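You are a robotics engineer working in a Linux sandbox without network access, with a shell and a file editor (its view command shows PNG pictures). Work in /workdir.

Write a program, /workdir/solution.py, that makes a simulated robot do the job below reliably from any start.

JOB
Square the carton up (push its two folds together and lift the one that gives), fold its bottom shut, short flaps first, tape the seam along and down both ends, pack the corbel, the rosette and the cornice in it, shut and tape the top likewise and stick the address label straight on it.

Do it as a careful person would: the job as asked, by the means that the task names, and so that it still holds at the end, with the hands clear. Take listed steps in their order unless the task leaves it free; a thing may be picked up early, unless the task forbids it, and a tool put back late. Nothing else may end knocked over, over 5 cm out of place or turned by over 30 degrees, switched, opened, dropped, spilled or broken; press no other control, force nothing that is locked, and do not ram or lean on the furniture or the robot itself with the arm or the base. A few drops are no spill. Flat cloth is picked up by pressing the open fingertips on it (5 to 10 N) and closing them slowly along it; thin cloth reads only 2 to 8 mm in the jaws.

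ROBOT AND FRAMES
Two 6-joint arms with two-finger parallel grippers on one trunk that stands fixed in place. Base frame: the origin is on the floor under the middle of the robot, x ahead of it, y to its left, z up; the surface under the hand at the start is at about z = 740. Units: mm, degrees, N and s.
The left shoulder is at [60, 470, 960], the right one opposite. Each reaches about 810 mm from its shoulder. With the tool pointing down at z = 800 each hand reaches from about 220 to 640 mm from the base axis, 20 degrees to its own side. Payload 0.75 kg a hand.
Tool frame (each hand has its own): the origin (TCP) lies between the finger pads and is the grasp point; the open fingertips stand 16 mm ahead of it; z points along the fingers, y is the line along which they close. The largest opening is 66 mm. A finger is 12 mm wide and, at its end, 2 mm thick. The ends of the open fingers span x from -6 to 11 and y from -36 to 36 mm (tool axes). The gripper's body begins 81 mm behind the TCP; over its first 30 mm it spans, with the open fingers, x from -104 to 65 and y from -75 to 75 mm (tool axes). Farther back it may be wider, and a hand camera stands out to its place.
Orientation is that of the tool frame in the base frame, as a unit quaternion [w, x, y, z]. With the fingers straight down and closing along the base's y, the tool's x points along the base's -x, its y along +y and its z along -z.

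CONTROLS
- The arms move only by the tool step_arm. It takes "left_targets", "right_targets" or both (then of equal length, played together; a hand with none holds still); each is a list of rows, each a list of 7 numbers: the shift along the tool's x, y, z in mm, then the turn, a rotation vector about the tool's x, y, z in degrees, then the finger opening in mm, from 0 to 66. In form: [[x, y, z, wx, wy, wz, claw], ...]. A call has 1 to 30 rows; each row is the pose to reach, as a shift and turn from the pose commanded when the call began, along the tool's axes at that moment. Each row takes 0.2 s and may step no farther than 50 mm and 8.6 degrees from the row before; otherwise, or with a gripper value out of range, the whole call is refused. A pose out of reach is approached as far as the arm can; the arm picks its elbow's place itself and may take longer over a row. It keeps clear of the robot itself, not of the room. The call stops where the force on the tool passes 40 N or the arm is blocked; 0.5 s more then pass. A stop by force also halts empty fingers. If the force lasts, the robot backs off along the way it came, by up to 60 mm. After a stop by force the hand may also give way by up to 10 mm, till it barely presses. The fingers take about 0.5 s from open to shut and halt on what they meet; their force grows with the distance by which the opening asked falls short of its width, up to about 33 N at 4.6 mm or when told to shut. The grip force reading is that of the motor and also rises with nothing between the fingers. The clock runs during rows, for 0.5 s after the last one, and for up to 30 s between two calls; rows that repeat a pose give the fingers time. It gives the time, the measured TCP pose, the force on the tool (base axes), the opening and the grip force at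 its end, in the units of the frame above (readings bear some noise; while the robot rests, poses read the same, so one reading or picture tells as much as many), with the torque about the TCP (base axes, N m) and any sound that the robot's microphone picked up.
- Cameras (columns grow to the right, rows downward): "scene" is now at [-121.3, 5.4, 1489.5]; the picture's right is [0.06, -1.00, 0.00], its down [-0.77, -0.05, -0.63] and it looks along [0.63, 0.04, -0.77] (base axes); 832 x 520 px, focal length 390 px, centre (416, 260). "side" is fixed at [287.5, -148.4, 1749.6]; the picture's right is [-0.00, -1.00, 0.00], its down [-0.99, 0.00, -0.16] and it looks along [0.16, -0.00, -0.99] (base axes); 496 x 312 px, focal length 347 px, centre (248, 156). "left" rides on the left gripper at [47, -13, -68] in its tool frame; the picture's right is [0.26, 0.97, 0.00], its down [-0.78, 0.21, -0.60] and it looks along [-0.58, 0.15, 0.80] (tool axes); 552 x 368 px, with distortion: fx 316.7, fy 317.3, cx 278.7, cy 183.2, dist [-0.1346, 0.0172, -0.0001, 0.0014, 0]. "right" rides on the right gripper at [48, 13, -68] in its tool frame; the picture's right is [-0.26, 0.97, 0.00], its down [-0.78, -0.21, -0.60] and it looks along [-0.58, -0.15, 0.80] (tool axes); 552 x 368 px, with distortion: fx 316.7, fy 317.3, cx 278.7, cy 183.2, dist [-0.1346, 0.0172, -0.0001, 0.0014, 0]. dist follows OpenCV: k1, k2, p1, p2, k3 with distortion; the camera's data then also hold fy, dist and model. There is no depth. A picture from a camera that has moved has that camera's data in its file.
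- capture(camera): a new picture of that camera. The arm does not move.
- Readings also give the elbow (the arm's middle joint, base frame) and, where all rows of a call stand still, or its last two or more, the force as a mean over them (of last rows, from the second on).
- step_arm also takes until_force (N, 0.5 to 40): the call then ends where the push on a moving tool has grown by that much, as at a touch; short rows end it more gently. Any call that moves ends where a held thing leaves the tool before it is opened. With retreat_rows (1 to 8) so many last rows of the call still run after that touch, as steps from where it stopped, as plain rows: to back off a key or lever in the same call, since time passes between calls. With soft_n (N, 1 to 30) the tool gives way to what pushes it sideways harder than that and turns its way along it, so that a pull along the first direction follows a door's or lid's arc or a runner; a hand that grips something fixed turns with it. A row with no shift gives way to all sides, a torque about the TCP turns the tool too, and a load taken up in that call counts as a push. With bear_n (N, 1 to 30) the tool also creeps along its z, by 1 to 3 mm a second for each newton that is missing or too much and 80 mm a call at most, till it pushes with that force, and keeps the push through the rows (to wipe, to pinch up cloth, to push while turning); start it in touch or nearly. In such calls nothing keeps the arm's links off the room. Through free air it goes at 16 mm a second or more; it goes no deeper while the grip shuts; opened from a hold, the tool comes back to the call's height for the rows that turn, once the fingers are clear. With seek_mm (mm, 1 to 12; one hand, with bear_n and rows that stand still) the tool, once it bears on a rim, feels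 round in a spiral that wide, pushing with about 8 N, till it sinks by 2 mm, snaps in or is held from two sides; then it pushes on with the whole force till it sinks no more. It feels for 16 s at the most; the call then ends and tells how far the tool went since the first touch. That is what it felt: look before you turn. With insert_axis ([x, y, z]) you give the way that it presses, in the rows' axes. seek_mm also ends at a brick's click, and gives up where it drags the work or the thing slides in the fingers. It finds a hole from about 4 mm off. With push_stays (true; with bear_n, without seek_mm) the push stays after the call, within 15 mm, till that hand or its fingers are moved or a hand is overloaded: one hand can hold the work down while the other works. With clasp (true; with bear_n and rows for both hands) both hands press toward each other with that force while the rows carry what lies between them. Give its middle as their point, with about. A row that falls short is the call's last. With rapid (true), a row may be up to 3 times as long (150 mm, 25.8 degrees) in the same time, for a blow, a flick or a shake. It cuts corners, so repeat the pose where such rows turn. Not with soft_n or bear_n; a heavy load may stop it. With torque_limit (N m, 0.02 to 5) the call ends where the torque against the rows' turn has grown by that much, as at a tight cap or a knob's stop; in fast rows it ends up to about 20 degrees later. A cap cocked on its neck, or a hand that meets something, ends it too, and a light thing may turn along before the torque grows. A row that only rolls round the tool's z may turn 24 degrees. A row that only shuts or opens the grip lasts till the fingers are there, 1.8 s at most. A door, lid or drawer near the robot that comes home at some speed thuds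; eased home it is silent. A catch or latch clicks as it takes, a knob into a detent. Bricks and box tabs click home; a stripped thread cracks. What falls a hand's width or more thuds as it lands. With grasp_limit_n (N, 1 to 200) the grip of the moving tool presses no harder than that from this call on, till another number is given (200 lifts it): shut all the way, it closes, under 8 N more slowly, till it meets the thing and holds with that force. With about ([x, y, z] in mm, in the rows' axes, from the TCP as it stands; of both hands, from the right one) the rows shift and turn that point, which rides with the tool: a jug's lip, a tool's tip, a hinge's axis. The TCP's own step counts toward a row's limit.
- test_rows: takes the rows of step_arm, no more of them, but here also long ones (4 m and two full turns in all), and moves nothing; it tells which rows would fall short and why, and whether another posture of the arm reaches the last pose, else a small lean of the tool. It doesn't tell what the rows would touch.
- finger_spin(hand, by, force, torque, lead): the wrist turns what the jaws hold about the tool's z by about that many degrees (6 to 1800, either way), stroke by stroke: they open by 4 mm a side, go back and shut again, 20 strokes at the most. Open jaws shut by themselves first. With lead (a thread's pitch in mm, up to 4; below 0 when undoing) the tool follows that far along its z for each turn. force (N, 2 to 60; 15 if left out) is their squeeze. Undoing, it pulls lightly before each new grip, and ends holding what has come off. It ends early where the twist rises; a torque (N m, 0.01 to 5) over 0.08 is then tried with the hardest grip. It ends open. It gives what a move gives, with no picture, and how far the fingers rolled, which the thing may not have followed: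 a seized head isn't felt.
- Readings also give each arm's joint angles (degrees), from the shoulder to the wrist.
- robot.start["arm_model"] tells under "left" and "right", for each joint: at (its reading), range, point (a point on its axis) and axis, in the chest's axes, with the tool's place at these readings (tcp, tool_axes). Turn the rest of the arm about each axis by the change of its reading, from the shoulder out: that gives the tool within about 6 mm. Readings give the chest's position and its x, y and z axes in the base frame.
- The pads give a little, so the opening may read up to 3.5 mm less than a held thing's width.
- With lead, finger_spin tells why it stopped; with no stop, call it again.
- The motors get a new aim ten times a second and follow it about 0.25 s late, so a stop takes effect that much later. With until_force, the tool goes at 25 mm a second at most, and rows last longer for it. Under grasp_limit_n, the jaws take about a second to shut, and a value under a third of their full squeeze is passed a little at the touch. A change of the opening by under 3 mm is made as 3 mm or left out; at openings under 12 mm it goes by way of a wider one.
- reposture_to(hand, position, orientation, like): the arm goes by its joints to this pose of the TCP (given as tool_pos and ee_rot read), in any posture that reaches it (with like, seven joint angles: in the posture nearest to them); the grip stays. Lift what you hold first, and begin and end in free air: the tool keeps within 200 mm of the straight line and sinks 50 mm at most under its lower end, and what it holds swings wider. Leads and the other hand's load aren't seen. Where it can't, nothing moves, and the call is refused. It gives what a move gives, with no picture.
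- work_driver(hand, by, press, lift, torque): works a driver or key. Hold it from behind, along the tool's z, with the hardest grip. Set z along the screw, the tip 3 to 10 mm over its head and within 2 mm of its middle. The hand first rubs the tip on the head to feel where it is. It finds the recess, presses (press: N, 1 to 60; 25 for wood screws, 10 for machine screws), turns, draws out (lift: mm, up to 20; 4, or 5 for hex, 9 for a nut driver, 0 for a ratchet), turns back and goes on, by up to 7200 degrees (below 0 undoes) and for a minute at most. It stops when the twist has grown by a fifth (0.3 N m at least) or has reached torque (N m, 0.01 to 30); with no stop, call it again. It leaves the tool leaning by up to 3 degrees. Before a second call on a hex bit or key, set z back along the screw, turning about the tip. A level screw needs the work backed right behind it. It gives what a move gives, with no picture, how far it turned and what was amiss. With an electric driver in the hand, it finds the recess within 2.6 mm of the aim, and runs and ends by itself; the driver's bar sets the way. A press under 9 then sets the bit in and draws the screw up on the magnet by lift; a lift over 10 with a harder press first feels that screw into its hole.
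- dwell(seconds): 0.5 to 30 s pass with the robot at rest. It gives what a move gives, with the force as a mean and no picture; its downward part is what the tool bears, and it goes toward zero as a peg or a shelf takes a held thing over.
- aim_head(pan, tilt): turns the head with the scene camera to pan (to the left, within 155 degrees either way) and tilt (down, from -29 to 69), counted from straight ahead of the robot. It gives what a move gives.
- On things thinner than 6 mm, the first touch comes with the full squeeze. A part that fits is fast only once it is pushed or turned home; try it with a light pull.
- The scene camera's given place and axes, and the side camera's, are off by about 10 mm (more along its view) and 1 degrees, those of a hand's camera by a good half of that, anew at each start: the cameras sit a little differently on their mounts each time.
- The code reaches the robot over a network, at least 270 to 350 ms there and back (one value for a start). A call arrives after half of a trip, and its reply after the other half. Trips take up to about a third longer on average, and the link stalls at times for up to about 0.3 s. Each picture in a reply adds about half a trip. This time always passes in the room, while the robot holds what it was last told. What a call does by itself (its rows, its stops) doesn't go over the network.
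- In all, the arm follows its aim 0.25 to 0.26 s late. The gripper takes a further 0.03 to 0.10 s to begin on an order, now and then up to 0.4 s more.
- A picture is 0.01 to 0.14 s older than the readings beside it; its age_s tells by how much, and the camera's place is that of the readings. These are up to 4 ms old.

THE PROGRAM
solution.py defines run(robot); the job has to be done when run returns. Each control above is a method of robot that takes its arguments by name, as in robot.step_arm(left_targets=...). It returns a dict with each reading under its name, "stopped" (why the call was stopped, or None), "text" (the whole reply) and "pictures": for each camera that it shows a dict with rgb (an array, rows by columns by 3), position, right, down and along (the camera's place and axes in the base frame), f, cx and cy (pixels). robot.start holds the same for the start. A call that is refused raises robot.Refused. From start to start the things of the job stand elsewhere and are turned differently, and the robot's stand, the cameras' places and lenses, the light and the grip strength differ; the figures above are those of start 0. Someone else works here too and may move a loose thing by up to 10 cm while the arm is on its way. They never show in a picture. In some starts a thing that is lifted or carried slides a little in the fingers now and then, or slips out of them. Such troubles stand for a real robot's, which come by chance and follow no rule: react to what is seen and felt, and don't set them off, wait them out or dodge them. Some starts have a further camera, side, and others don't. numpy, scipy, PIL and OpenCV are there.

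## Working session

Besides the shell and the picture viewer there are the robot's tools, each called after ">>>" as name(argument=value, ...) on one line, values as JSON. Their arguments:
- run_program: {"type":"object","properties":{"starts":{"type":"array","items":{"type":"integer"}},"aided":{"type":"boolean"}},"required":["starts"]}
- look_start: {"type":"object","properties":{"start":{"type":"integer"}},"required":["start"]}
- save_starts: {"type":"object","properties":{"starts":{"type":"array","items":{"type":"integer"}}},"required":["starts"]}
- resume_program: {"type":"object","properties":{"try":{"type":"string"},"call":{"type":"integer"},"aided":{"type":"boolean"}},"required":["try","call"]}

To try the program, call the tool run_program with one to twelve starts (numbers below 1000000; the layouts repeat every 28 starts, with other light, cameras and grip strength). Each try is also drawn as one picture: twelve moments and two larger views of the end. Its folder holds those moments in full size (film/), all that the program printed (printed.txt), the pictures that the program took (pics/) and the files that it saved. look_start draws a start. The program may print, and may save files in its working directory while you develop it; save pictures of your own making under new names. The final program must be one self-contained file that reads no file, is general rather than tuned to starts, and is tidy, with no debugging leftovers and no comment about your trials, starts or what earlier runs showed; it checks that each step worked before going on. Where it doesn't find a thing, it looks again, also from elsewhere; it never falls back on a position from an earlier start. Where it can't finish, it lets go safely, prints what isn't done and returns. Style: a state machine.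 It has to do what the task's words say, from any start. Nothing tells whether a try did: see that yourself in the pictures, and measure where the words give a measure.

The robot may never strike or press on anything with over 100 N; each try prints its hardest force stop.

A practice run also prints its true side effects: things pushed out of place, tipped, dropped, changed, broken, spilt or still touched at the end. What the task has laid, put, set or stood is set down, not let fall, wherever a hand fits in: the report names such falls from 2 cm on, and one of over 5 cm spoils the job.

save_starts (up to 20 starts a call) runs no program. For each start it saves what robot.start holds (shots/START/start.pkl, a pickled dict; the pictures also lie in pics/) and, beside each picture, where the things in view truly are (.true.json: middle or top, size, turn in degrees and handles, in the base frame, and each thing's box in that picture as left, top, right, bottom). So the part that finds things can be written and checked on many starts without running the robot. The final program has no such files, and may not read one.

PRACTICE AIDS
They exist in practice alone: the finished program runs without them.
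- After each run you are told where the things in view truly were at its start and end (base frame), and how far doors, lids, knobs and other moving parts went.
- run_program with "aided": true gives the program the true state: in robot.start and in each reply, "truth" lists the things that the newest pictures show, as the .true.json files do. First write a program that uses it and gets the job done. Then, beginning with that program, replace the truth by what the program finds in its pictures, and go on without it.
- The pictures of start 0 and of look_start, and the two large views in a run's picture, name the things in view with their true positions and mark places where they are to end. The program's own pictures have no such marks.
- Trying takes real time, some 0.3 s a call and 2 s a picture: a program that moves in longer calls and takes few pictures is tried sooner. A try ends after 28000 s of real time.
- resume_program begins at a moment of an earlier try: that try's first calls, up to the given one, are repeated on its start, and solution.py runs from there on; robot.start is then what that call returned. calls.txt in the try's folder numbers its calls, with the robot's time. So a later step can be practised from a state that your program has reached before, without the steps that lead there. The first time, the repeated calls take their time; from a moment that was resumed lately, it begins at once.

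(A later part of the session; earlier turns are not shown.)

```bash
cd /workdir; cat src/job3.py
```

```text
    # Packing

    def to_bench(self):
        self.rest("left")
        if self.astray(self.bench()):
            self.hold_at(self.bench())
            self.let_go("right", self.rim().tip(5, -76.5, 110), 50)
            self.see_carton()
        return "pack"

    def pack(self):
        """Takes the next piece and sets it down in the carton, the hand leaning so that it fits between the flaps."""
        rig, right = self.rig, self.right
        if len(self.packed) == len(ITEMS):
            return "fold_top"
        name = list(ITEMS)[len(self.packed)]
        shift, lean, s, z, tilt = PACKING[name]
        grasp = self.choose_grasp(name, self.eyes.places[name], ["right"], (shift,), (lean,), lambda grasp: not grasp.tilt)
        if grasp is None:
            self.fetch(name, self.parking_grasp(name, self.eyes.places[name]))
            self.rest("left")
        if grasp is None or not self.take(name, grasp):
            return "pack"

        def stowing(height, short=0):
            return self.rim().tip(s - short, 46, z + height, 90, 26, 0, -tilt)
        self.ways.transit("right", stowing(190, 14), within=4)
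        self.see_carton()
        rig.go(right=stowing(110, 14), speed=100, within=3)
        rig.go(right=stowing(55, 14), speed=80, within=4)
        rig.move(right=stowing(14, 14), speed=60)
        if right.opening < WIDTH[name] - 8:
            raise Trouble(f"the {name} slipped out")
        rig.move(right=stowing(10), speed=40)
        rig.touch("right", stowing(4), -1.5 * EZ, 9)
        self.unload(right)
        self.packed.append(name)
        self.let_go("right", [stowing(40, 6), stowing(180, 14)], WIDTH[name] + 11)
        return "pack"

    # Shutting the top

    def hold_far_end(self):
        """Folds the far short flap in with the inner right finger, which then holds it while it pinches the wall."""
        rig, left, right = self.rig, self.left, self.right

        def folding(angle, radius, off):
            inward, z = swing(angle, radius, off)
            return self.rim().tip(111 - inward, -76.5, z)
        self.let_go("right", [self.rim().tip(5, -76.5, 95), folding(0, 95, 25)], 50)
        rig.go(right=folding(0, 52, 22), speed=80, within=3)
        for angles in ((0, 15, 30), (45, 60), (75, 90, 103)):
            c, s = cs(min(angles[-1], 90))
            left.push, right.push = self.rim().vector(4 * c, 0, 0), 4 * self.rim().vector(-c, 0, -s)
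            rig.move(left.want, [folding(angle, 52 - angle / 12, 4) for angle in angles], speed=60)
        rig.fingers("right", 0)

    def fold_top(self):
        self.hold_at(self.bench())
        retreat = self.crease(0, 1)
        self.hold_far_end()
        self.let_go("left", retreat)
        self.see_carton((95, 98, 0, 0), (5, 3))
        return self.fold_long_flaps(-35)

    # Labelling

    def label_pinch(self, place, slope, back=0.0, up=0.0):
        """The tool's pose with the label's near end between the fingertips, which slope down along it."""
        askew, roll = self.label_grasp
        return place @ placed(0, 0, 0, 90) @ tip((-43 - back, 0, up), turn(EY, slope) @ aim(askew, 90, roll))

    def label_place(self):
        return self.rim().T @ placed(0, -32, 3, -90)

    def take_label(self):
        """Pinches the end of the label that stands out of the feeder and peels it off."""
        rig, right, eyes = self.rig, self.right, self.eyes
        if self.carried:
            return "stick_label"
        solids = self.ways.obstacles(None, "label")

        def worth(choice):
            slope, *self.label_grasp = choice
            poses = [self.label_pinch(eyes.places["label"], slope, back, 0.3 * back) for back in (0, 25, 50)]
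            easy = sum(at_ease(right, T) for T in poses + [self.label_pinch(self.label_place(), 26)])
            return 30 * easy + min(self.ways.room("right", poses, 40, solids).min(), 22) - 0.3 * slope - 0.2 * abs(choice[1])
        slope, *self.label_grasp = max(itertools.product((20, 28, 36), (0, -8, -16, 12), (-90, 90)), key=worth)
        if not self.sight("right", "label", lambda place: self.label_pinch(place, slope, 50, 55)):
            return "take_label"
        rig.go(right=self.label_pinch(eyes.places["label"], slope, 32, 20), speed=80)
        eyes.look("right", "label")
        place = eyes.places["label"]
        rig.go(right=self.label_pinch(place, slope, 20, 9), speed=60, grips={"right": 36})
        rig.go(right=self.label_pinch(place, slope, 0, 3), speed=50)
        rig.fingers("right", 0)
        self.carried = "label"
        rig.move(right=[self.label_pinch(place, slope, back, up) for back, up in ((8, 18), (50, 80), (65, 115))], speed=50)
        right.cargo = vec(0, 0, 16) + 100 * (right.want[:3, 2] - 0.2 * EZ) @ right.want[:3, :3] + [38 * EX, -38 * EX]
        return "stick_label"

    def stick_label(self):
        """Lays the label down from its far end, holds it there to free the fingers, and dabs it on all over."""
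        rig, left, right = self.rig, self.left, self.right

        def laying(angle, up=0.0):
            c, s = cs(angle)
            return self.label_pinch(self.label_place(), 26, 100 * c - 100, 100 * s + up)
        if not self.carried:
            return "dab_label"
        self.see_carton()
        self.ways.transit("right", laying(38, 25), within=2)
        self.unload(right)
        rig.move(right=[laying(angle) for angle in (38, 30, 22, 14, 7, 4)], speed=40)
        rig.fingers("right", 14)
        for s, z in ((10, 0), (20, 0), (30, 60)):
            rig.move(right=shifted(right.want, self.rim().vector(-s, 0, z)), speed=50)
        self.rest()
        return "dab_label"

    def dab_label(self):
        """Presses the label on, row by row."""
        rig, right, eyes = self.rig, self.right, self.eyes
        eyes.expect("label", self.label_place(), lying(8, 5, 1.5))
        if "label" not in eyes.look("scene", "carton", "label"):
            raise Trouble("the label does not lie on the carton")
        label = Frame(eyes.places["label"] @ placed(0, 0, 0, 90))
        self.ways.transit("right", label.tip(45, 0, 30, 0, 10), grip=44, within=3)
        for s in (45, 22, 0, -22, -45):
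            rig.go(right=label.tip(s, 0, 14, 0, 10), within=3)
            rig.press("right", label.tip(s, 0, 1, 0, 10), 8)
            right.push = np.zeros(3)
            rig.move(right=label.tip(s, 0, 16, 0, 10), speed=80)
        self.rest()
        return "done"

    # Recovering

    def withdraw(self, arm):
        """Takes a hand back or up, whichever leaves it more room."""
        solids, ends = self.ways.obstacles(arm.hand), []
        for T in (lifted(arm, arm.want @ pose(-70 * EZ), 20), lifted(arm, arm.want @ pose(-25 * EZ), 70), lifted(arm, arm.want, 50)):
            path = dense([arm.want, T], 12)
            if arm.follow(path, arm.q_want)[0] > 0:
                ends.append((np.minimum(self.ways.room(arm.hand, path, arm.opening, solids), 25).mean(), T))
        if ends:
            self.rig.move(**{arm.hand: max(ends, key=lambda end: end[0])[1]}, speed=70, may_stop=True)

    def back_off(self):
        """Lets go of the carton, puts a piece or the tape gun away and takes both hands clear."""
        rig = self.rig
        holder = self.carried and rig.arms[self.grasp.hand if self.carried in ITEMS else "right"]
        if holder and holder.opening < {"gun": 23, "label": 0, **WIDTH}[self.carried] - 8:
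            self.unload(holder)
            holder = None
        for arm in rig.arms.values():
            arm.push, arm.point = np.zeros(3), np.zeros(3)
            arm.rest_here(arm.told)
            if arm is not holder:
                arm.load = 0.0
                rig.fingers(arm.hand, max(arm.grip, 50), grasp_limit_n=200)
        for arm in rig.arms.values():
            if gap(arm.at, REST[arm.hand])[0] > 40:
                self.withdraw(arm)
        self.rest(*[hand for hand, arm in rig.arms.items() if arm is not holder])
        if self.carried == "gun":
            self.put_gun_back()
        elif self.carried in ITEMS:
            self.park(self.carried, self.grasp)
        if not self.carried:
            self.rest()

    def size_up(self):
        """Looks what has become of the carton, and names the state that goes on from there."""
        eyes, opening = self.eyes, self.failed in ("lay_out", "square_up", "reopen", "wedge", "stand_up")
        last = eyes.places.get("carton", self.bench())
        eyes.glance("scene")
        if opening and eyes.search("carton", TABLE):
            return "lay_out"
        cases = [(self.upright, upper) for upper in FOLDS[self.folded]] + [(True, UPRIGHT)] * (self.failed == "turn_over")
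        cases = [(False, (40, 0, 0, 0))] if opening else cases
        heading = heading_of(self.stand() if opening else last)
        options = [(placed(*last[:2, 3], MIDDLE[up], heading), carton(upper, SHUT if up else UPRIGHT)) for up, upper in cases]
        angles = (82, 68, 56, 46, 37, 28, 19) * opening
        options += [(placed(last[0, 3], last[1, 3] - 60, TABLE, 0) @ opened(angle),
                     carton((40 if angle > 75 else 0, 0, 0, 0), UPRIGHT, 90 - angle)) for angle in angles]
        k = eyes.recognise("carton", options)
        if k is None:
            raise Trouble("cannot make out the carton")
        if k >= len(cases):
            self.ajar = angles[k - len(cases)]
            return "stand_up" if self.ajar > 75 else "reopen"
        if cases[k][0] != self.upright:
            self.upright, self.folded = True, 0
        if self.folded == 2:
            return self.failed if self.failed in ("turn_over", "take_label", "stick_label", "dab_label") else "refold"
        if self.folded == 1:
            return "fold_long"
        if self.upright:
            return "fold_top" if len(self.packed) == len(ITEMS) else "to_bench"
        return "crease_first"

    def recover(self):
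        """Backs off, finds what has been lost and sees where to take the work up again."""
        self.back_off()
        if self.failed == "survey":
            return "survey"
        lost = [name for name in ("gun", *ITEMS) if name not in self.eyes.places and name not in self.packed]
        if lost:
            self.find(*lost)
        return "clear_table" if self.failed == "clear_table" else self.size_up()

    def give_up(self):
        print(f"Not done: the work stopped at the step '{self.failed.replace('_', ' ')}'; that and the later steps are left.")
        self.back_off()
        return "done"
```

>>> run_program(starts=[28,29,30,31,32,33,34,35,37,38,39,41], aided=true)

```text
start 28: the program ran to its end; ended at 1839 s after 936 calls; force stops 1, the hardest at 40 N; side effects: none; picture: runs/085_start28/film.png
truly, at the start (base frame, mm): carton middle [440.0, -190.0, 742.0], turned -90.0 degrees; corbel middle [402.0, -53.0, 765.0], turned 178.0 degrees; carton inside top [398.0, -190.0, 818.0], turned -90.0 degrees; rosette middle [329.0, 88.0, 751.0], turned 141.0 degrees; cornice middle [544.0, 94.0, 757.0], turned 46.0 degrees; address label middle [635.0, -415.0, 815.0], turned -90.0 degrees; carton back wall middle [440.0, -340.0, 751.0], turned to 178.0 degrees (shut 90.0, open 0.0); carton back bottom flap middle [354.0, -340.0, 751.0], turned to 0.0 degrees (shut 90.0, open 0.0); carton back top flap middle [526.0, -340.0, 751.0], turned to 0.0 degrees (shut 90.0, open 0.0); carton front bottom flap middle [354.0, -190.0, 742.0], turned to 0.0 degrees (shut 90.0, open 0.0); carton left wall middle [440.0, -160.0, 748.0], turned to 2.0 degrees (shut 90.0, open 0.0); carton left bottom flap middle [358.0, -160.0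, 748.0], turned to 0.0 degrees (shut 90.0, open 0.0); brass wing nut middle [370.0, 178.0, 750.0], turned -90.0 degrees; carton front top flap middle [526.0, -190.0, 742.0], turned to 0.0 degrees (shut 90.0, open 0.0); brass wing nut middle [440.0, 178.0, 750.0], turned -90.0 degrees; carton left top flap middle [522.0, -160.0, 748.0], turned to 0.0 degrees (shut 90.0, open 0.0)
truly, at the end (base frame, mm): carton middle [339.0, -187.0, 790.0], turned 140.0 degrees; corbel middle [438.0, -151.0, 772.0], turned 46.0 degrees; carton inside top [389.0, -129.0, 748.0], turned 140.0 degrees; rosette middle [399.0, -104.0, 756.0], turned 51.0 degrees; cornice middle [393.0, -126.0, 784.0], turned -130.0 degrees; address label middle [366.0, -151.0, 840.0], turned -130.0 degrees; cheek block middle [360.0, 310.0, 760.0], turned -90.0 degrees; red pillar middle [455.0, 310.0, 784.0], turned -90.0 degrees; mould slipper middle [405.0, 510.0, 800.0], turned -90.0 degrees; red tape gun middle [450.0, -568.0, 769.0], turned 1.0 degrees; green pillar middle [455.0, 250.0, 789.0], turned -90.0 degrees; cheek block middle [360.0, 248.0, 760.0], turned -90.0 degrees; brace middle [535.0, 335.0, 745.0], turned -90.0 degrees; brass wing nut middle [370.0, 178.0, 750.0], turned -90.0 degrees; brass wing nut middle [440.0, 178.0, 750.0], turned -90.0 degrees; carton front top flap middle [364.0, -158.0, 838.0], turned to 90.4 degrees (shut 90.0, open 0.0)
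truly, parts that move: carton back wall turns from 90 (shut) to 0 (open) degrees: 178 at the start, 87.4 to 178 on the way, 92.6 at the end; carton back bottom flap turns from 90 (shut) to 0 (open) degrees: 0 at the start, -2.1 to 90.4 on the way, 90 at the end; carton back top flap turns from 90 (shut) to 0 (open) degrees: 0 at the start, -1.5 to 90.5 on the way, 90 at the end; carton front bottom flap turns from 90 (shut) to 0 (open) degrees: 0 at the start, -2.5 to 90.3 on the way, 90 at the end; carton left wall turns from 90 (shut) to 0 (open) degrees: 2 at the start, 2 to 92.6 on the way, 87.4 at the end; carton left bottom flap turns from 90 (shut) to 0 (open) degrees: 0 at the start, 0 to 156.4 on the way, 89.7 at the end; carton front top flap turns from 90 (shut) to 0 (open) degrees: 0 at the start, -6.7 to 90.4 on the way, 90.4 at the end; carton left top flap turns from 90 (shut) to 0 (open) degrees: 0 at the start, 0 to 101.6 on the way, 90 at the end

start 29: the program ran to its end; ended at 1484 s after 753 calls; force stops 0; side effects: none; picture: runs/085_start29/film.png
truly, at the start (base frame, mm): carton middle [490.0, -140.0, 742.0], turned -90.0 degrees; corbel middle [469.0, 25.0, 765.0], turned 97.0 degrees; carton inside top [448.0, -140.0, 818.0], turned -90.0 degrees; rosette middle [401.0, 153.0, 751.0], turned 155.0 degrees; cornice middle [613.0, 31.0, 757.0], turned -148.0 degrees; address label middle [685.0, -365.0, 815.0], turned -90.0 degrees; carton back bottom flap middle [404.0, -290.0, 751.0], turned to 0.0 degrees (shut 90.0, open 0.0); carton back wall middle [490.0, -290.0, 751.0], turned to 178.0 degrees (shut 90.0, open 0.0); carton back top flap middle [576.0, -290.0, 751.0], turned to 0.0 degrees (shut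 90.0, open 0.0); red tape gun middle [499.0, -521.0, 769.0], turned 2.0 degrees; carton front bottom flap middle [404.0, -140.0, 742.0], turned to 0.0 degrees (shut 90.0, open 0.0); carton left bottom flap middle [408.0, -110.0, 748.0], turned to 0.0 degrees (shut 90.0, open 0.0); carton left wall middle [490.0, -110.0, 748.0], turned to 2.0 degrees (shut 90.0, open 0.0); carton front top flap middle [576.0, -140.0, 742.0], turned to 0.0 degrees (shut 90.0, open 0.0); label feeder middle [711.0, -365.0, 777.0], turned -90.0 degrees; brass wing nut middle [420.0, 228.0, 750.0], turned -90.0 degrees
truly, at the end (base frame, mm): carton middle [329.0, -191.0, 790.0], turned 139.0 degrees; corbel middle [429.0, -151.0, 772.0], turned 49.0 degrees; carton inside top [379.0, -133.0, 748.0], turned 139.0 degrees; rosette middle [387.0, -106.0, 756.0], turned 47.0 degrees; cornice middle [381.0, -127.0, 784.0], turned -132.0 degrees; address label middle [356.0, -157.0, 840.0], turned -131.0 degrees; cheek block middle [410.0, 360.0, 760.0], turned -90.0 degrees; cheek block middle [410.0, 298.0, 760.0], turned -90.0 degrees; red pillar middle [505.0, 360.0, 784.0], turned -90.0 degrees; green pillar middle [505.0, 300.0, 789.0], turned -90.0 degrees; red tape gun middle [509.0, -511.0, 769.0], turned 3.0 degrees; brass wing nut middle [420.0, 228.0, 750.0], turned -90.0 degrees; mould slipper middle [455.0, 560.0, 800.0], turned -90.0 degrees; brass wing nut middle [490.0, 228.0, 750.0], turned -90.0 degrees; carton front top flap middle [354.0, -162.0, 838.0], turned to 90.3 degrees (shut 90.0, open 0.0); carton left top flap middle [428.0, -177.0, 834.0], turned to 90.0 degrees (shut 90.0, open 0.0)
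truly, parts that move: carton back bottom flap turns from 90 (shut) to 0 (open) degrees: 0 at the start, -2.3 to 90.4 on the way, 90 at the end; carton back wall turns from 90 (shut) to 0 (open) degrees: 178 at the start, 87.9 to 178 on the way, 92.6 at the end; carton back top flap turns from 90 (shut) to 0 (open) degrees: 0 at the start, -2.3 to 90.4 on the way, 90.1 at the end; carton front bottom flap turns from 90 (shut) to 0 (open) degrees: 0 at the start, -3.1 to 90.4 on the way, 90 at the end; carton left bottom flap turns from 90 (shut) to 0 (open) degrees: 0 at the start, 0 to 157.7 on the way, 89.7 at the end; carton left wall turns from 90 (shut) to 0 (open) degrees: 2 at the start, 2 to 92.1 on the way, 87.4 at the end; carton front top flap turns from 90 (shut) to 0 (open) degrees: 0 at the start, -3.1 to 90.4 on the way, 90.3 at the end; carton left top flap turns from 90 (shut) to 0 (open) degrees: 0 at the start, 0 to 98.5 on the way, 90 at the end

start 30: the program ran to its end; ended at 1737 s after 869 calls; force stops 0; side effects: none; picture: runs/085_start30/film.png
truly, at the start (base frame, mm): carton middle [430.0, -142.0, 742.0], turned -98.0 degrees; corbel middle [248.0, 121.0, 765.0], turned 62.0 degrees; carton inside top [389.0, -136.0, 818.0], turned -98.0 degrees; rosette middle [432.0, 38.0, 751.0], turned -77.0 degrees; cornice middle [598.0, -45.0, 757.0], turned -84.0 degrees; address label middle [631.0, -391.0, 815.0], turned -93.0 degrees; carton back wall middle [409.0, -291.0, 751.0], turned to 178.0 degrees (shut 90.0, open 0.0); carton back bottom flap middle [324.0, -278.0, 751.0], turned to 0.0 degrees (shut 90.0, open 0.0); carton back top flap middle [494.0, -303.0, 751.0], turned to 0.0 degrees (shut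 90.0, open 0.0); carton left bottom flap middle [353.0, -101.0, 748.0], turned to 0.0 degrees (shut 90.0, open 0.0); carton front bottom flap middle [345.0, -130.0, 742.0], turned to 0.0 degrees (shut 90.0, open 0.0); carton left wall middle [435.0, -112.0, 748.0], turned to 2.0 degrees (shut 90.0, open 0.0); red tape gun middle [385.0, -496.0, 769.0], turned -2.0 degrees; brass wing nut middle [320.0, 228.0, 750.0], turned -90.0 degrees; carton front top flap middle [516.0, -155.0, 742.0], turned to 0.0 degrees (shut 90.0, open 0.0); brass wing nut middle [390.0, 228.0, 750.0], turned -90.0 degrees
truly, at the end (base frame, mm): carton middle [337.0, -201.0, 790.0], turned 141.0 degrees; corbel middle [435.0, -159.0, 772.0], turned 49.0 degrees; carton inside top [385.0, -142.0, 748.0], turned 141.0 degrees; rosette middle [393.0, -120.0, 754.0], turned -130.0 degrees; cornice middle [389.0, -138.0, 782.0], turned -130.0 degrees; address label middle [367.0, -165.0, 840.0], turned -128.0 degrees; red pillar middle [405.0, 360.0, 784.0], turned -90.0 degrees; green pillar middle [405.0, 300.0, 789.0], turned -90.0 degrees; cheek block middle [310.0, 360.0, 760.0], turned -90.0 degrees; red tape gun middle [400.0, -477.0, 769.0], turned 7.0 degrees; cheek block middle [310.0, 298.0, 760.0], turned -90.0 degrees; mould slipper middle [355.0, 560.0, 800.0], turned -90.0 degrees; brass wing nut middle [320.0, 228.0, 750.0], turned -90.0 degrees; brace middle [485.0, 385.0, 745.0], turned -90.0 degrees; brass wing nut middle [390.0, 228.0, 750.0], turned -90.0 degrees; push knob middle [475.0, 230.0, 763.0], turned -90.0 degrees
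truly, parts that move: carton back wall turns from 90 (shut) to 0 (open) degrees: 178 at the start, 87.3 to 178 on the way, 92.6 at the end; carton back bottom flap turns from 90 (shut) to 0 (open) degrees: 0 at the start, -2.3 to 90.4 on the way, 90 at the end; carton back top flap turns from 90 (shut) to 0 (open) degrees: 0 at the start, -1.6 to 90.4 on the way, 90.2 at the end; carton left bottom flap turns from 90 (shut) to 0 (open) degrees: 0 at the start, 0 to 156.7 on the way, 89.7 at the end; carton front bottom flap turns from 90 (shut) to 0 (open) degrees: 0 at the start, -3.7 to 90.3 on the way, 90 at the end; carton left wall turns from 90 (shut) to 0 (open) degrees: 2 at the start, 2 to 92.7 on the way, 87.4 at the end; carton front top flap turns from 90 (shut) to 0 (open) degrees: 0 at the start, -2.1 to 90.4 on the way, 90.3 at the end; carton left top flap turns from 90 (shut) to 0 (open) degrees: 0 at the start, -0.2 to 102.2 on the way, 90 at the end

start 31: the program ran to its end; ended at 1502 s after 788 calls; force stops 0; side effects: none; picture: runs/085_start31/film.png
truly, at the start (base frame, mm): carton middle [412.0, -198.0, 742.0], turned -89.0 degrees; corbel middle [264.0, -5.0, 765.0], turned -118.0 degrees; carton inside top [370.0, -199.0, 818.0], turned -89.0 degrees; rosette middle [456.0, -22.0, 751.0], turned -55.0 degrees; cornice middle [368.0, 100.0, 757.0], turned -101.0 degrees; address label middle [589.0, -371.0, 815.0], turned -94.0 degrees; red tape gun middle [406.0, -546.0, 769.0], turned 2.0 degrees; carton back wall middle [415.0, -348.0, 751.0], turned to 178.0 degrees (shut 90.0, open 0.0); carton back top flap middle [502.0, -346.0, 751.0], turned to 0.0 degrees (shut 90.0, open 0.0); carton back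 bottom flap middle [329.0, -350.0, 751.0], turned to 0.0 degrees (shut 90.0, open 0.0); label feeder middle [614.0, -373.0, 777.0], turned -94.0 degrees; carton left bottom flap middle [329.0, -170.0, 748.0], turned to 0.0 degrees (shut 90.0, open 0.0); carton front top flap middle [498.0, -196.0, 742.0], turned to 0.0 degrees (shut 90.0, open 0.0); carton front bottom flap middle [326.0, -200.0, 742.0], turned to 0.0 degrees (shut 90.0, open 0.0); carton left wall middle [411.0, -168.0, 748.0], turned to 2.0 degrees (shut 90.0, open 0.0); carton left top flap middle [494.0, -166.0, 748.0], turned to 0.0 degrees (shut 90.0, open 0.0)
truly, at the end (base frame, mm): carton middle [346.0, -192.0, 790.0], turned 144.0 degrees; corbel middle [447.0, -146.0, 772.0], turned -125.0 degrees; rosette middle [399.0, -102.0, 756.0], turned -36.0 degrees; cornice middle [393.0, -128.0, 784.0], turned -124.0 degrees; address label middle [372.0, -156.0, 840.0], turned -125.0 degrees; red pillar middle [405.0, 360.0, 784.0], turned -90.0 degrees; green pillar middle [405.0, 300.0, 789.0], turned -90.0 degrees; cheek block middle [310.0, 360.0, 760.0], turned -90.0 degrees; cheek block middle [310.0, 298.0, 760.0], turned -90.0 degrees; red tape gun middle [413.0, -541.0, 769.0], turned 1.0 degrees; mould slipper middle [355.0, 560.0, 800.0], turned -90.0 degrees; brace middle [485.0, 385.0, 745.0], turned -90.0 degrees; brass wing nut middle [320.0, 228.0, 750.0], turned -90.0 degrees; brass wing nut middle [390.0, 228.0, 750.0], turned -90.0 degrees; push knob middle [475.0, 230.0, 763.0], turned -90.0 degrees; brace middle [541.0, 385.0, 745.0], turned -90.0 degrees
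truly, parts that move: carton back wall turns from 90 (shut) to 0 (open) degrees: 178 at the start, 89.5 to 178 on the way, 92.6 at the end; carton back top flap turns from 90 (shut) to 0 (open) degrees: 0 at the start, -2.3 to 90.5 on the way, 90.2 at the end; carton back bottom flap turns from 90 (shut) to 0 (open) degrees: 0 at the start, -2.4 to 90.3 on the way, 90 at the end; carton left bottom flap turns from 90 (shut) to 0 (open) degrees: 0 at the start, 0 to 154.9 on the way, 89.7 at the end; carton front top flap turns from 90 (shut) to 0 (open) degrees: 0 at the start, -5.7 to 90.4 on the way, 90.4 at the end; carton front bottom flap turns from 90 (shut) to 0 (open) degrees: 0 at the start, -3.9 to 90.3 on the way, 90 at the end; carton left wall turns from 90 (shut) to 0 (open) degrees: 2 at the start, 2 to 90.5 on the way, 87.4 at the end; carton left top flap turns from 90 (shut) to 0 (open) degrees: 0 at the start, 0 to 103.8 on the way, 90 at the end

start 32: the program ran to its end; ended at 1169 s after 615 calls; force stops 2, the hardest at 46 N; side effects: none; picture: runs/085_start32/film.png
truly, at the start (base frame, mm): carton middle [312.0, -167.0, 742.0], turned -96.0 degrees; corbel middle [574.0, -78.0, 765.0], turned 24.0 degrees; carton inside top [270.0, -163.0, 818.0], turned -96.0 degrees; rosette middle [258.0, 95.0, 751.0], turned -159.0 degrees; cornice middle [452.0, 85.0, 757.0], turned -101.0 degrees; address label middle [614.0, -449.0, 815.0], turned -93.0 degrees; carton back top flap middle [381.0, -326.0, 751.0], turned to 0.0 degrees (shut 90.0, open 0.0); red tape gun middle [395.0, -576.0, 769.0], turned 1.0 degrees; carton back wall middle [295.0, -316.0, 751.0], turned to 178.0 degrees (shut 90.0, open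 0.0); brass wing nut middle [320.0, 178.0, 750.0], turned -90.0 degrees; label feeder middle [640.0, -450.0, 777.0], turned -93.0 degrees; carton left bottom flap middle [233.0, -128.0, 748.0], turned to 0.0 degrees (shut 90.0, open 0.0); carton left wall middle [315.0, -137.0, 748.0], turned to 2.0 degrees (shut 90.0, open 0.0); brass wing nut middle [390.0, 178.0, 750.0], turned -90.0 degrees; green pillar middle [405.0, 250.0, 789.0], turned -90.0 degrees; cheek block middle [310.0, 248.0, 760.0], turned -90.0 degrees
truly, at the end (base frame, mm): carton middle [380.0, -148.0, 790.0], turned 158.0 degrees; corbel middle [479.0, -73.0, 772.0], turned 64.0 degrees; carton inside top [409.0, -77.0, 748.0], turned 158.0 degrees; rosette middle [419.0, -50.0, 756.0], turned -109.0 degrees; cornice middle [429.0, -64.0, 783.0], turned -114.0 degrees; address label middle [614.0, -449.0, 815.0], turned -93.0 degrees; carton front top flap middle [378.0, -153.0, 876.0], turned to -8.7 degrees (shut 90.0, open 0.0); carton left top flap middle [477.0, -103.0, 835.0], turned to 88.6 degrees (shut 90.0, open 0.0); carton right wall middle [314.0, -37.0, 790.0], turned to 92.4 degrees (shut 90.0, open 0.0); carton right top flap middle [348.0, -54.0, 832.0], turned to 93.5 degrees (shut 90.0, open 0.0); carton left wall middle [511.0, -119.0, 790.0], turned to 92.4 degrees (shut 90.0, open 0.0); carton back top flap middle [435.0, -33.0, 865.0], turned to 44.4 degrees (shut 90.0, open 0.0); carton left bottom flap middle [477.0, -103.0, 745.0], turned to 89.7 degrees (shut 90.0, open 0.0); carton front bottom flap middle [395.0, -113.0, 742.0], turned to 90.0 degrees (shut 90.0, open 0.0); carton right bottom flap middle [348.0, -54.0, 745.0], turned to 89.7 degrees (shut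 90.0, open 0.0); carton back wall middle [445.0, -8.0, 790.0], turned to 87.6 degrees (shut 90.0, open 0.0)
truly, parts that move: carton back top flap turns from 90 (shut) to 0 (open) degrees: 0 at the start, -2.3 to 90.6 on the way, 44.4 at the end; carton back wall turns from 90 (shut) to 0 (open) degrees: 178 at the start, 87.5 to 178 on the way, 87.6 at the end; carton left bottom flap turns from 90 (shut) to 0 (open) degrees: 0 at the start, 0 to 155 on the way, 89.7 at the end; carton left wall turns from 90 (shut) to 0 (open) degrees: 2 at the start, 2 to 92.5 on the way, 92.4 at the end; carton front bottom flap turns from 90 (shut) to 0 (open) degrees: 0 at the start, -3.1 to 90.6 on the way, 90 at the end; carton left top flap turns from 90 (shut) to 0 (open) degrees: 0 at the start, -0.2 to 97.2 on the way, 88.6 at the end; carton back bottom flap turns from 90 (shut) to 0 (open) degrees: 0 at the start, -2.4 to 90.6 on the way, 90 at the end; carton front top flap turns from 90 (shut) to 0 (open) degrees: 0 at the start, -19.7 to 1.3 on the way, -8.7 at the end

start 33: the program ran to its end; ended at 1380 s after 692 calls; force stops 2, the hardest at 40 N; side effects: sample label is still touched; picture: runs/085_start33/film.png
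truly, at the start (base frame, mm): carton middle [301.0, -54.0, 742.0], turned -78.0 degrees; corbel middle [563.0, -39.0, 765.0], turned -95.0 degrees; carton inside top [260.0, -63.0, 818.0], turned -78.0 degrees; rosette middle [322.0, 123.0, 751.0], turned 142.0 degrees; cornice middle [559.0, -196.0, 757.0], turned -62.0 degrees; address label middle [617.0, -387.0, 815.0], turned -74.0 degrees; carton left top flap middle [376.0, -8.0, 748.0], turned to 0.0 degrees (shut 90.0, open 0.0); carton left wall middle [295.0, -25.0, 748.0], turned to 2.0 degrees (shut 90.0, open 0.0); carton front top flap middle [386.0, -37.0, 742.0], turned to 0.0 degrees (shut 90.0, open 0.0); carton left bottom flap middle [214.0, -41.0, 748.0], turned to 0.0 degrees (shut 90.0, open 0.0); brass wing nut middle [320.0, 228.0, 750.0], turned -90.0 degrees; brass wing nut middle [390.0, 228.0, 750.0], turned -90.0 degrees; carton front bottom flap middle [217.0, -72.0, 742.0], turned to 0.0 degrees (shut 90.0, open 0.0); push knob middle [475.0, 230.0, 763.0], turned -90.0 degrees; green pillar middle [405.0, 300.0, 789.0], turned -90.0 degrees; red tape gun middle [376.0, -496.0, 769.0], turned 5.0 degrees
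truly, at the end (base frame, mm): carton middle [334.0, -190.0, 790.0], turned 142.0 degrees; corbel middle [430.0, -151.0, 772.0], turned 51.0 degrees; carton inside top [382.0, -130.0, 748.0], turned 142.0 degrees; rosette middle [388.0, -106.0, 756.0], turned 52.0 degrees; cornice middle [383.0, -127.0, 784.0], turned 51.0 degrees; address label middle [535.0, -403.0, 898.0], turned -74.0 degrees; red tape gun middle [375.0, -470.0, 769.0], turned 11.0 degrees; label feeder middle [642.0, -380.0, 777.0], turned -74.0 degrees; carton left wall middle [464.0, -194.0, 790.0], turned to 88.2 degrees (shut 90.0, open 0.0); carton left top flap middle [433.0, -171.0, 834.0], turned to 90.0 degrees (shut 90.0, open 0.0); red pillar middle [405.0, 360.0, 784.0], turned -90.0 degrees; green pillar middle [405.0, 300.0, 789.0], turned -90.0 degrees; cheek block middle [310.0, 360.0, 760.0], turned -90.0 degrees; carton front top flap middle [358.0, -160.0, 838.0], turned to 90.3 degrees (shut 90.0, open 0.0); cheek block middle [310.0, 298.0, 760.0], turned -90.0 degrees; carton left bottom flap middle [433.0, -171.0, 745.0], turned to 89.7 degrees (shut 90.0, open 0.0)
truly, parts that move: carton left top flap turns from 90 (shut) to 0 (open) degrees: 0 at the start, 0 to 98.6 on the way, 90 at the end; carton left wall turns from 90 (shut) to 0 (open) degrees: 2 at the start, 2 to 92.3 on the way, 88.2 at the end; carton front top flap turns from 90 (shut) to 0 (open) degrees: 0 at the start, -2.1 to 90.4 on the way, 90.3 at the end; carton left bottom flap turns from 90 (shut) to 0 (open) degrees: 0 at the start, -0.1 to 155.5 on the way, 89.7 at the end; carton front bottom flap turns from 90 (shut) to 0 (open) degrees: 0 at the start, -2.8 to 90.6 on the way, 90.1 at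 the end; carton right top flap turns from 90 (shut) to 0 (open) degrees: -0 at the start, -0 to 155.6 on the way, 93.9 at the end; carton back wall turns from 90 (shut) to 0 (open) degrees: 178 at the start, 87.7 to 178 on the way, 91.8 at the end; carton right wall turns from 90 (shut) to 0 (open) degrees: 2 at the start, 2 to 92.3 on the way, 88.2 at the end

start 34: the program ran to its end; ended at 1420 s after 741 calls; force stops 4, the hardest at 40 N; side effects: none; picture: runs/085_start34/film.png
truly, at the start (base frame, mm): carton middle [390.0, -140.0, 742.0], turned -90.0 degrees; corbel middle [280.0, 93.0, 765.0], turned -57.0 degrees; carton inside top [348.0, -140.0, 818.0], turned -90.0 degrees; rosette middle [495.0, 129.0, 751.0], turned 53.0 degrees; cornice middle [587.0, 16.0, 757.0], turned 3.0 degrees; address label middle [585.0, -365.0, 815.0], turned -90.0 degrees; carton back wall middle [390.0, -290.0, 751.0], turned to 178.0 degrees (shut 90.0, open 0.0); carton back top flap middle [476.0, -290.0, 751.0], turned to 0.0 degrees (shut 90.0, open 0.0); carton back bottom flap middle [304.0, -290.0, 751.0], turned to 0.0 degrees (shut 90.0, open 0.0); label feeder middle [611.0, -365.0, 777.0], turned -90.0 degrees; carton front top flap middle [476.0, -140.0, 742.0], turned to 0.0 degrees (shut 90.0, open 0.0); carton left top flap middle [472.0, -110.0, 748.0], turned to 0.0 degrees (shut 90.0, open 0.0); carton left wall middle [390.0, -110.0, 748.0], turned to 2.0 degrees (shut 90.0, open 0.0); carton left bottom flap middle [308.0, -110.0, 748.0], turned to 0.0 degrees (shut 90.0, open 0.0); brass wing nut middle [320.0, 228.0, 750.0], turned -90.0 degrees; brass wing nut middle [390.0, 228.0, 750.0], turned -90.0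 degrees
truly, at the end (base frame, mm): carton middle [337.0, -190.0, 790.0], turned 139.0 degrees; corbel middle [439.0, -151.0, 772.0], turned -132.0 degrees; carton inside top [387.0, -132.0, 748.0], turned 139.0 degrees; rosette middle [397.0, -105.0, 756.0], turned -40.0 degrees; cornice middle [393.0, -129.0, 783.0], turned -129.0 degrees; address label middle [366.0, -155.0, 840.0], turned -131.0 degrees; red pillar middle [405.0, 360.0, 784.0], turned -90.0 degrees; green pillar middle [405.0, 300.0, 789.0], turned -90.0 degrees; cheek block middle [310.0, 360.0, 760.0], turned -90.0 degrees; red tape gun middle [399.0, -510.0, 769.0], turned 3.0 degrees; cheek block middle [310.0, 298.0, 760.0], turned -90.0 degrees; mould slipper middle [355.0, 560.0, 800.0], turned -90.0 degrees; brace middle [485.0, 385.0, 745.0], turned -90.0 degrees; brass wing nut middle [320.0, 228.0, 750.0], turned -90.0 degrees; brass wing nut middle [390.0, 228.0, 750.0], turned -90.0 degrees; push knob middle [475.0, 230.0, 763.0], turned -90.0 degrees
truly, parts that move: carton back wall turns from 90 (shut) to 0 (open) degrees: 178 at the start, 87.5 to 178 on the way, 92.6 at the end; carton back top flap turns from 90 (shut) to 0 (open) degrees: 0 at the start, -1.1 to 90.4 on the way, 90.3 at the end; carton back bottom flap turns from 90 (shut) to 0 (open) degrees: 0 at the start, -2 to 90.3 on the way, 90 at the end; carton front top flap turns from 90 (shut) to 0 (open) degrees: 0 at the start, -1.8 to 90.4 on the way, 90.3 at the end; carton left top flap turns from 90 (shut) to 0 (open) degrees: 0 at the start, 0 to 100 on the way, 90 at the end; carton left wall turns from 90 (shut) to 0 (open) degrees: 2 at the start, 2 to 92.5 on the way, 87.4 at the end; carton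 left bottom flap turns from 90 (shut) to 0 (open) degrees: 0 at the start, 0 to 156.7 on the way, 89.7 at the end; carton front bottom flap turns from 90 (shut) to 0 (open) degrees: 0 at the start, -3 to 90.3 on the way, 90 at the end

start 35: the program ran to its end; ended at 1443 s after 769 calls; force stops 2, the hardest at 40 N; side effects: none; picture: runs/085_start35/film.png
truly, at the start (base frame, mm): carton middle [400.0, -112.0, 742.0], turned -89.0 degrees; corbel middle [320.0, 49.0, 765.0], turned 177.0 degrees; carton inside top [358.0, -113.0, 818.0], turned -89.0 degrees; rosette middle [410.0, 153.0, 751.0], turned -79.0 degrees; cornice middle [527.0, 83.0, 757.0], turned -180.0 degrees; address label middle [566.0, -309.0, 815.0], turned -89.0 degrees; carton back top flap middle [489.0, -260.0, 751.0], turned to 0.0 degrees (shut 90.0, open 0.0); carton back wall middle [403.0, -262.0, 751.0], turned to 178.0 degrees (shut 90.0, open 0.0); label feeder middle [592.0, -309.0, 777.0], turned -89.0 degrees; carton back bottom flap middle [316.0, -264.0, 751.0], turned to 0.0 degrees (shut 90.0, open 0.0); carton front top flap middle [486.0, -110.0, 742.0], turned to 0.0 degrees (shut 90.0, open 0.0); carton left top flap middle [482.0, -80.0, 748.0], turned to 0.0 degrees (shut 90.0, open 0.0); carton left wall middle [399.0, -82.0, 748.0], turned to 2.0 degrees (shut 90.0, open 0.0); red tape gun middle [463.0, -500.0, 769.0], turned 17.0 degrees; carton front bottom flap middle [313.0, -114.0, 742.0], turned to 0.0 degrees (shut 90.0, open 0.0); carton left bottom flap middle [317.0, -83.0, 748.0], turned to 0.0 degrees (shut 90.0, open 0.0)
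truly, at the end (base frame, mm): carton middle [325.0, -172.0, 790.0], turned 133.0 degrees; corbel middle [428.0, -145.0, 772.0], turned -137.0 degrees; carton inside top [381.0, -119.0, 748.0], turned 133.0 degrees; rosette middle [394.0, -96.0, 756.0], turned -135.0 degrees; cornice middle [387.0, -118.0, 784.0], turned 46.0 degrees; address label middle [360.0, -147.0, 840.0], turned -137.0 degrees; red pillar middle [405.0, 360.0, 784.0], turned -90.0 degrees; green pillar middle [405.0, 300.0, 789.0], turned -90.0 degrees; cheek block middle [310.0, 360.0, 760.0], turned -90.0 degrees; cheek block middle [310.0, 298.0, 760.0], turned -90.0 degrees; red tape gun middle [468.0, -494.0, 769.0], turned 17.0 degrees; mould slipper middle [355.0, 560.0, 800.0], turned -90.0 degrees; brace middle [485.0, 385.0, 745.0], turned -90.0 degrees; brass wing nut middle [320.0, 228.0, 750.0], turned -90.0 degrees; brass wing nut middle [390.0, 228.0, 750.0], turned -90.0 degrees; push knob middle [475.0, 230.0, 763.0], turned -90.0 degrees
truly, parts that move: carton back top flap turns from 90 (shut) to 0 (open) degrees: 0 at the start, -1.8 to 90.6 on the way, 90 at the end; carton back wall turns from 90 (shut) to 0 (open) degrees: 178 at the start, 88.7 to 178 on the way, 91.6 at the end; carton back bottom flap turns from 90 (shut) to 0 (open) degrees: 0 at the start, -2.5 to 90.4 on the way, 90 at the end; carton front top flap turns from 90 (shut) to 0 (open) degrees: 0 at the start, -6.7 to 90.4 on the way, 90.4 at the end; carton left top flap turns from 90 (shut) to 0 (open) degrees: 0 at the start, -0.5 to 95 on the way, 90.1 at the end; carton left wall turns from 90 (shut) to 0 (open) degrees: 2 at the start, 2 to 91.3 on the way, 88.4 at the end; carton front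 bottom flap turns from 90 (shut) to 0 (open) degrees: 0 at the start, -3 to 90.3 on the way, 90 at the end; carton left bottom flap turns from 90 (shut) to 0 (open) degrees: 0 at the start, 0 to 152.7 on the way, 89.7 at the end

start 37: the program ran to its end; ended at 1447 s after 718 calls; force stops 1, the hardest at 40 N; side effects: none; picture: runs/085_start37/film.png
truly, at the start (base frame, mm): carton middle [397.0, -114.0, 742.0], turned -69.0 degrees; corbel middle [348.0, 84.0, 765.0], turned -112.0 degrees; carton inside top [358.0, -129.0, 818.0], turned -69.0 degrees; rosette middle [470.0, 85.0, 751.0], turned 92.0 degrees; cornice middle [581.0, -1.0, 757.0], turned 171.0 degrees; address label middle [630.0, -376.0, 815.0], turned -83.0 degrees; carton back bottom flap middle [369.0, -285.0, 751.0], turned to 0.0 degrees (shut 90.0, open 0.0); carton back wall middle [450.0, -254.0, 751.0], turned to 178.0 degrees (shut 90.0, open 0.0); carton back top flap middle [531.0, -224.0, 751.0], turned to 0.0 degrees (shut 90.0, open 0.0); red tape gun middle [368.0, -468.0, 769.0], turned 2.0 degrees; carton front bottom flap middle [316.0, -144.0, 742.0], turned to 0.0 degrees (shut 90.0, open 0.0); carton left bottom flap middle [310.0, -115.0, 748.0], turned to 0.0 degrees (shut 90.0, open 0.0); brass wing nut middle [320.0, 228.0, 750.0], turned -90.0 degrees; carton left wall middle [387.0, -86.0, 748.0], turned to 2.0 degrees (shut 90.0, open 0.0); brass wing nut middle [390.0, 228.0, 750.0], turned -90.0 degrees; green pillar middle [405.0, 300.0, 789.0], turned -90.0 degrees
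truly, at the end (base frame, mm): carton middle [331.0, -198.0, 790.0], turned 141.0 degrees; corbel middle [428.0, -155.0, 772.0], turned -127.0 degrees; carton inside top [379.0, -138.0, 748.0], turned 141.0 degrees; rosette middle [383.0, -113.0, 756.0], turned 49.0 degrees; cornice middle [378.0, -130.0, 784.0], turned 49.0 degrees; address label middle [361.0, -163.0, 840.0], turned -128.0 degrees; red pillar middle [405.0, 360.0, 784.0], turned -90.0 degrees; green pillar middle [405.0, 300.0, 789.0], turned -90.0 degrees; cheek block middle [310.0, 360.0, 760.0], turned -90.0 degrees; red tape gun middle [366.0, -446.0, 769.0], turned 16.0 degrees; cheek block middle [310.0, 298.0, 760.0], turned -90.0 degrees; mould slipper middle [355.0, 560.0, 800.0], turned -90.0 degrees; brass wing nut middle [320.0, 228.0, 750.0], turned -90.0 degrees; brace middle [485.0, 385.0, 745.0], turned -90.0 degrees; brass wing nut middle [390.0, 228.0, 750.0], turned -90.0 degrees; push knob middle [475.0, 230.0, 763.0], turned -90.0 degrees
truly, parts that move: carton back bottom flap turns from 90 (shut) to 0 (open) degrees: 0 at the start, -2.8 to 90.4 on the way, 90 at the end; carton back wall turns from 90 (shut) to 0 (open) degrees: 178 at the start, 91.8 to 178 on the way, 92.6 at the end; carton back top flap turns from 90 (shut) to 0 (open) degrees: 0 at the start, -1.9 to 90.4 on the way, 90.3 at the end; carton front bottom flap turns from 90 (shut) to 0 (open) degrees: 0 at the start, -3.4 to 90.4 on the way, 90 at the end; carton left bottom flap turns from 90 (shut) to 0 (open) degrees: 0 at the start, 0 to 160.8 on the way, 89.7 at the end; carton left wall turns from 90 (shut) to 0 (open) degrees: 2 at the start, 2 to 88.2 on the way, 87.4 at the end; carton left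 top flap turns from 90 (shut) to 0 (open) degrees: 0 at the start, 0 to 92 on the way, 90 at the end; carton front top flap turns from 90 (shut) to 0 (open) degrees: 0 at the start, -3.4 to 90.4 on the way, 90.3 at the end

start 38: the program ran to its end; ended at 886 s after 423 calls; force stops 4, the hardest at 56 N; side effects: cast corbel is still touched; cast rosette is still touched; cast cornice is still touched; picture: runs/085_start38/film.png
truly, at the start (base frame, mm): carton middle [390.0, -140.0, 742.0], turned -90.0 degrees; corbel middle [260.0, 134.0, 765.0], turned 87.0 degrees; carton inside top [348.0, -140.0, 818.0], turned -90.0 degrees; rosette middle [411.0, 87.0, 751.0], turned -9.0 degrees; cornice middle [566.0, -45.0, 757.0], turned -115.0 degrees; address label middle [585.0, -365.0, 815.0], turned -90.0 degrees; brass wing nut middle [320.0, 228.0, 750.0], turned -90.0 degrees; brass wing nut middle [390.0, 228.0, 750.0], turned -90.0 degrees; push knob middle [475.0, 230.0, 763.0], turned -90.0 degrees; green pillar middle [405.0, 300.0, 789.0], turned -90.0 degrees; carton left bottom flap middle [308.0, -110.0, 748.0], turned to 0.0 degrees (shut 90.0, open 0.0); carton left wall middle [390.0, -110.0, 748.0], turned to 2.0 degrees (shut 90.0, open 0.0); cheek block middle [310.0, 298.0, 760.0], turned -90.0 degrees; carton back wall middle [390.0, -290.0, 751.0], turned to 178.0 degrees (shut 90.0, open 0.0); carton back top flap middle [476.0, -290.0, 751.0], turned to 0.0 degrees (shut 90.0, open 0.0); carton front bottom flap middle [304.0, -140.0, 742.0], turned to 0.0 degrees (shut 90.0, open 0.0)
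truly, at the end (base frame, mm): carton middle [388.0, -99.0, 895.0], turned 88.0 degrees; corbel middle [-4.0, -133.0, 858.0], turned -120.0 degrees; carton inside top [346.0, -98.0, 819.0], turned 88.0 degrees; rosette middle [53.0, -4.0, 844.0], turned -90.0 degrees; cornice middle [-3.0, 116.0, 850.0], turned -123.0 degrees; address label middle [585.0, -365.0, 815.0], turned -90.0 degrees; carton front bottom flap middle [340.0, -97.0, 857.0], turned to 90.2 degrees (shut 90.0, open 0.0); carton left bottom flap middle [341.0, -163.0, 820.0], turned to 89.9 degrees (shut 90.0, open 0.0); carton right bottom flap middle [346.0, -26.0, 817.0], turned to 89.9 degrees (shut 90.0, open 0.0); carton back bottom flap middle [340.0, -91.0, 780.0], turned to 89.8 degrees (shut 90.0, open 0.0); carton front top flap middle [474.0, -103.0, 895.0], turned to -0.1 degrees (shut 90.0, open 0.0); carton left wall middle [384.0, -203.0, 818.0], turned to 87.4 degrees (shut 90.0, open 0.0); carton right wall middle [392.0, 11.0, 818.0], turned to 87.4 degrees (shut 90.0, open 0.0); carton back wall middle [388.0, -93.0, 742.0], turned to 92.6 degrees (shut 90.0, open 0.0); carton left top flap middle [466.0, -205.0, 818.0], turned to 1.4 degrees (shut 90.0, open 0.0); carton right top flap middle [474.0, 8.0, 819.0], turned to 0.0 degrees (shut 90.0, open 0.0)
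truly, parts that move: carton left bottom flap turns from 90 (shut) to 0 (open) degrees: 0 at the start, 0 to 158.9 on the way, 89.9 at the end; carton left wall turns from 90 (shut) to 0 (open) degrees: 2 at the start, 2 to 91 on the way, 87.4 at the end; carton back wall turns from 90 (shut) to 0 (open) degrees: 178 at the start, 89 to 178 on the way, 92.6 at the end; carton back top flap turns from 90 (shut) to 0 (open) degrees: 0 at the start, -2.4 to 4.7 on the way, 0.6 at the end; carton front bottom flap turns from 90 (shut) to 0 (open) degrees: 0 at the start, -3.9 to 90.4 on the way, 90.2 at the end; carton back bottom flap turns from 90 (shut) to 0 (open) degrees: 0 at the start, -2.3 to 90.3 on the way, 89.8 at the end; carton left top flap turns from 90 (shut) to 0 (open) degrees: 0 at the start, 0 to 1.9 on the way, 1.4 at the end; carton front top flap turns from 90 (shut) to 0 (open) degrees: 0 at the start, -3.2 to 1.3 on the way, -0.1 at the end

start 39: the simulator could not run this start; take another

start 41: the program ran to its end; ended at 1012 s after 513 calls; force stops 1, the hardest at 43 N; side effects: cast cornice is still touched; picture: runs/085_start41/film.png
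truly, at the start (base frame, mm): carton middle [390.0, -140.0, 742.0], turned -90.0 degrees; corbel middle [271.0, 55.0, 765.0], turned 110.0 degrees; carton inside top [348.0, -140.0, 818.0], turned -90.0 degrees; rosette middle [327.0, 153.0, 751.0], turned -141.0 degrees; cornice middle [527.0, 41.0, 757.0], turned 85.0 degrees; address label middle [585.0, -365.0, 815.0], turned -90.0 degrees; brass wing nut middle [320.0, 228.0, 750.0], turned -90.0 degrees; brass wing nut middle [390.0, 228.0, 750.0], turned -90.0 degrees; push knob middle [475.0, 230.0, 763.0], turned -90.0 degrees; green pillar middle [405.0, 300.0, 789.0], turned -90.0 degrees; cheek block middle [310.0, 298.0, 760.0], turned -90.0 degrees; carton left bottom flap middle [308.0, -110.0, 748.0], turned to 0.0 degrees (shut 90.0, open 0.0); carton back bottom flap middle [304.0, -290.0, 751.0], turned to 0.0 degrees (shut 90.0, open 0.0); carton back wall middle [390.0, -290.0, 751.0], turned to 178.0 degrees (shut 90.0, open 0.0); carton left wall middle [390.0, -110.0, 748.0], turned to 2.0 degrees (shut 90.0, open 0.0); carton front bottom flap middle [304.0, -140.0, 742.0], turned to 0.0 degrees (shut 90.0, open 0.0)
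truly, at the end (base frame, mm): carton middle [326.0, -185.0, 790.0], turned 139.0 degrees; corbel middle [428.0, -145.0, 772.0], turned 49.0 degrees; carton inside top [377.0, -127.0, 748.0], turned 139.0 degrees; rosette middle [383.0, -97.0, 757.0], turned 139.0 degrees; cornice middle [1.0, 114.0, 850.0], turned 104.0 degrees; address label middle [585.0, -365.0, 815.0], turned -90.0 degrees; red pillar middle [405.0, 360.0, 784.0], turned -90.0 degrees; green pillar middle [405.0, 300.0, 789.0], turned -90.0 degrees; cheek block middle [310.0, 360.0, 760.0], turned -90.0 degrees; red tape gun middle [401.0, -514.0, 769.0], turned 4.0 degrees; cheek block middle [310.0, 298.0, 760.0], turned -90.0 degrees; mould slipper middle [355.0, 560.0, 800.0], turned -90.0 degrees; brace middle [485.0, 385.0, 745.0], turned -90.0 degrees; brass wing nut middle [320.0, 228.0, 750.0], turned -90.0 degrees; brass wing nut middle [390.0, 228.0, 750.0], turned -90.0 degrees; carton front top flap middle [326.0, -185.0, 876.0], turned to 0.1 degrees (shut 90.0, open 0.0)
truly, parts that move: carton left bottom flap turns from 90 (shut) to 0 (open) degrees: 0 at the start, 0 to 160.5 on the way, 89.8 at the end; carton back bottom flap turns from 90 (shut) to 0 (open) degrees: 0 at the start, -1.9 to 90.4 on the way, 90 at the end; carton back wall turns from 90 (shut) to 0 (open) degrees: 178 at the start, 89 to 178 on the way, 92.6 at the end; carton left wall turns from 90 (shut) to 0 (open) degrees: 2 at the start, 2 to 91 on the way, 87.4 at the end; carton front bottom flap turns from 90 (shut) to 0 (open) degrees: 0 at the start, -3.1 to 90.4 on the way, 90.2 at the end; carton left top flap turns from 90 (shut) to 0 (open) degrees: 0 at the start, 0 to 0 on the way, 0 at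 the end; carton back top flap turns from 90 (shut) to 0 (open) degrees: 0 at the start, -1.6 to 5.7 on the way, -1.2 at the end; carton front top flap turns from 90 (shut) to 0 (open) degrees: 0 at the start, -3.2 to 1.1 on the way, 0.1 at the end
```

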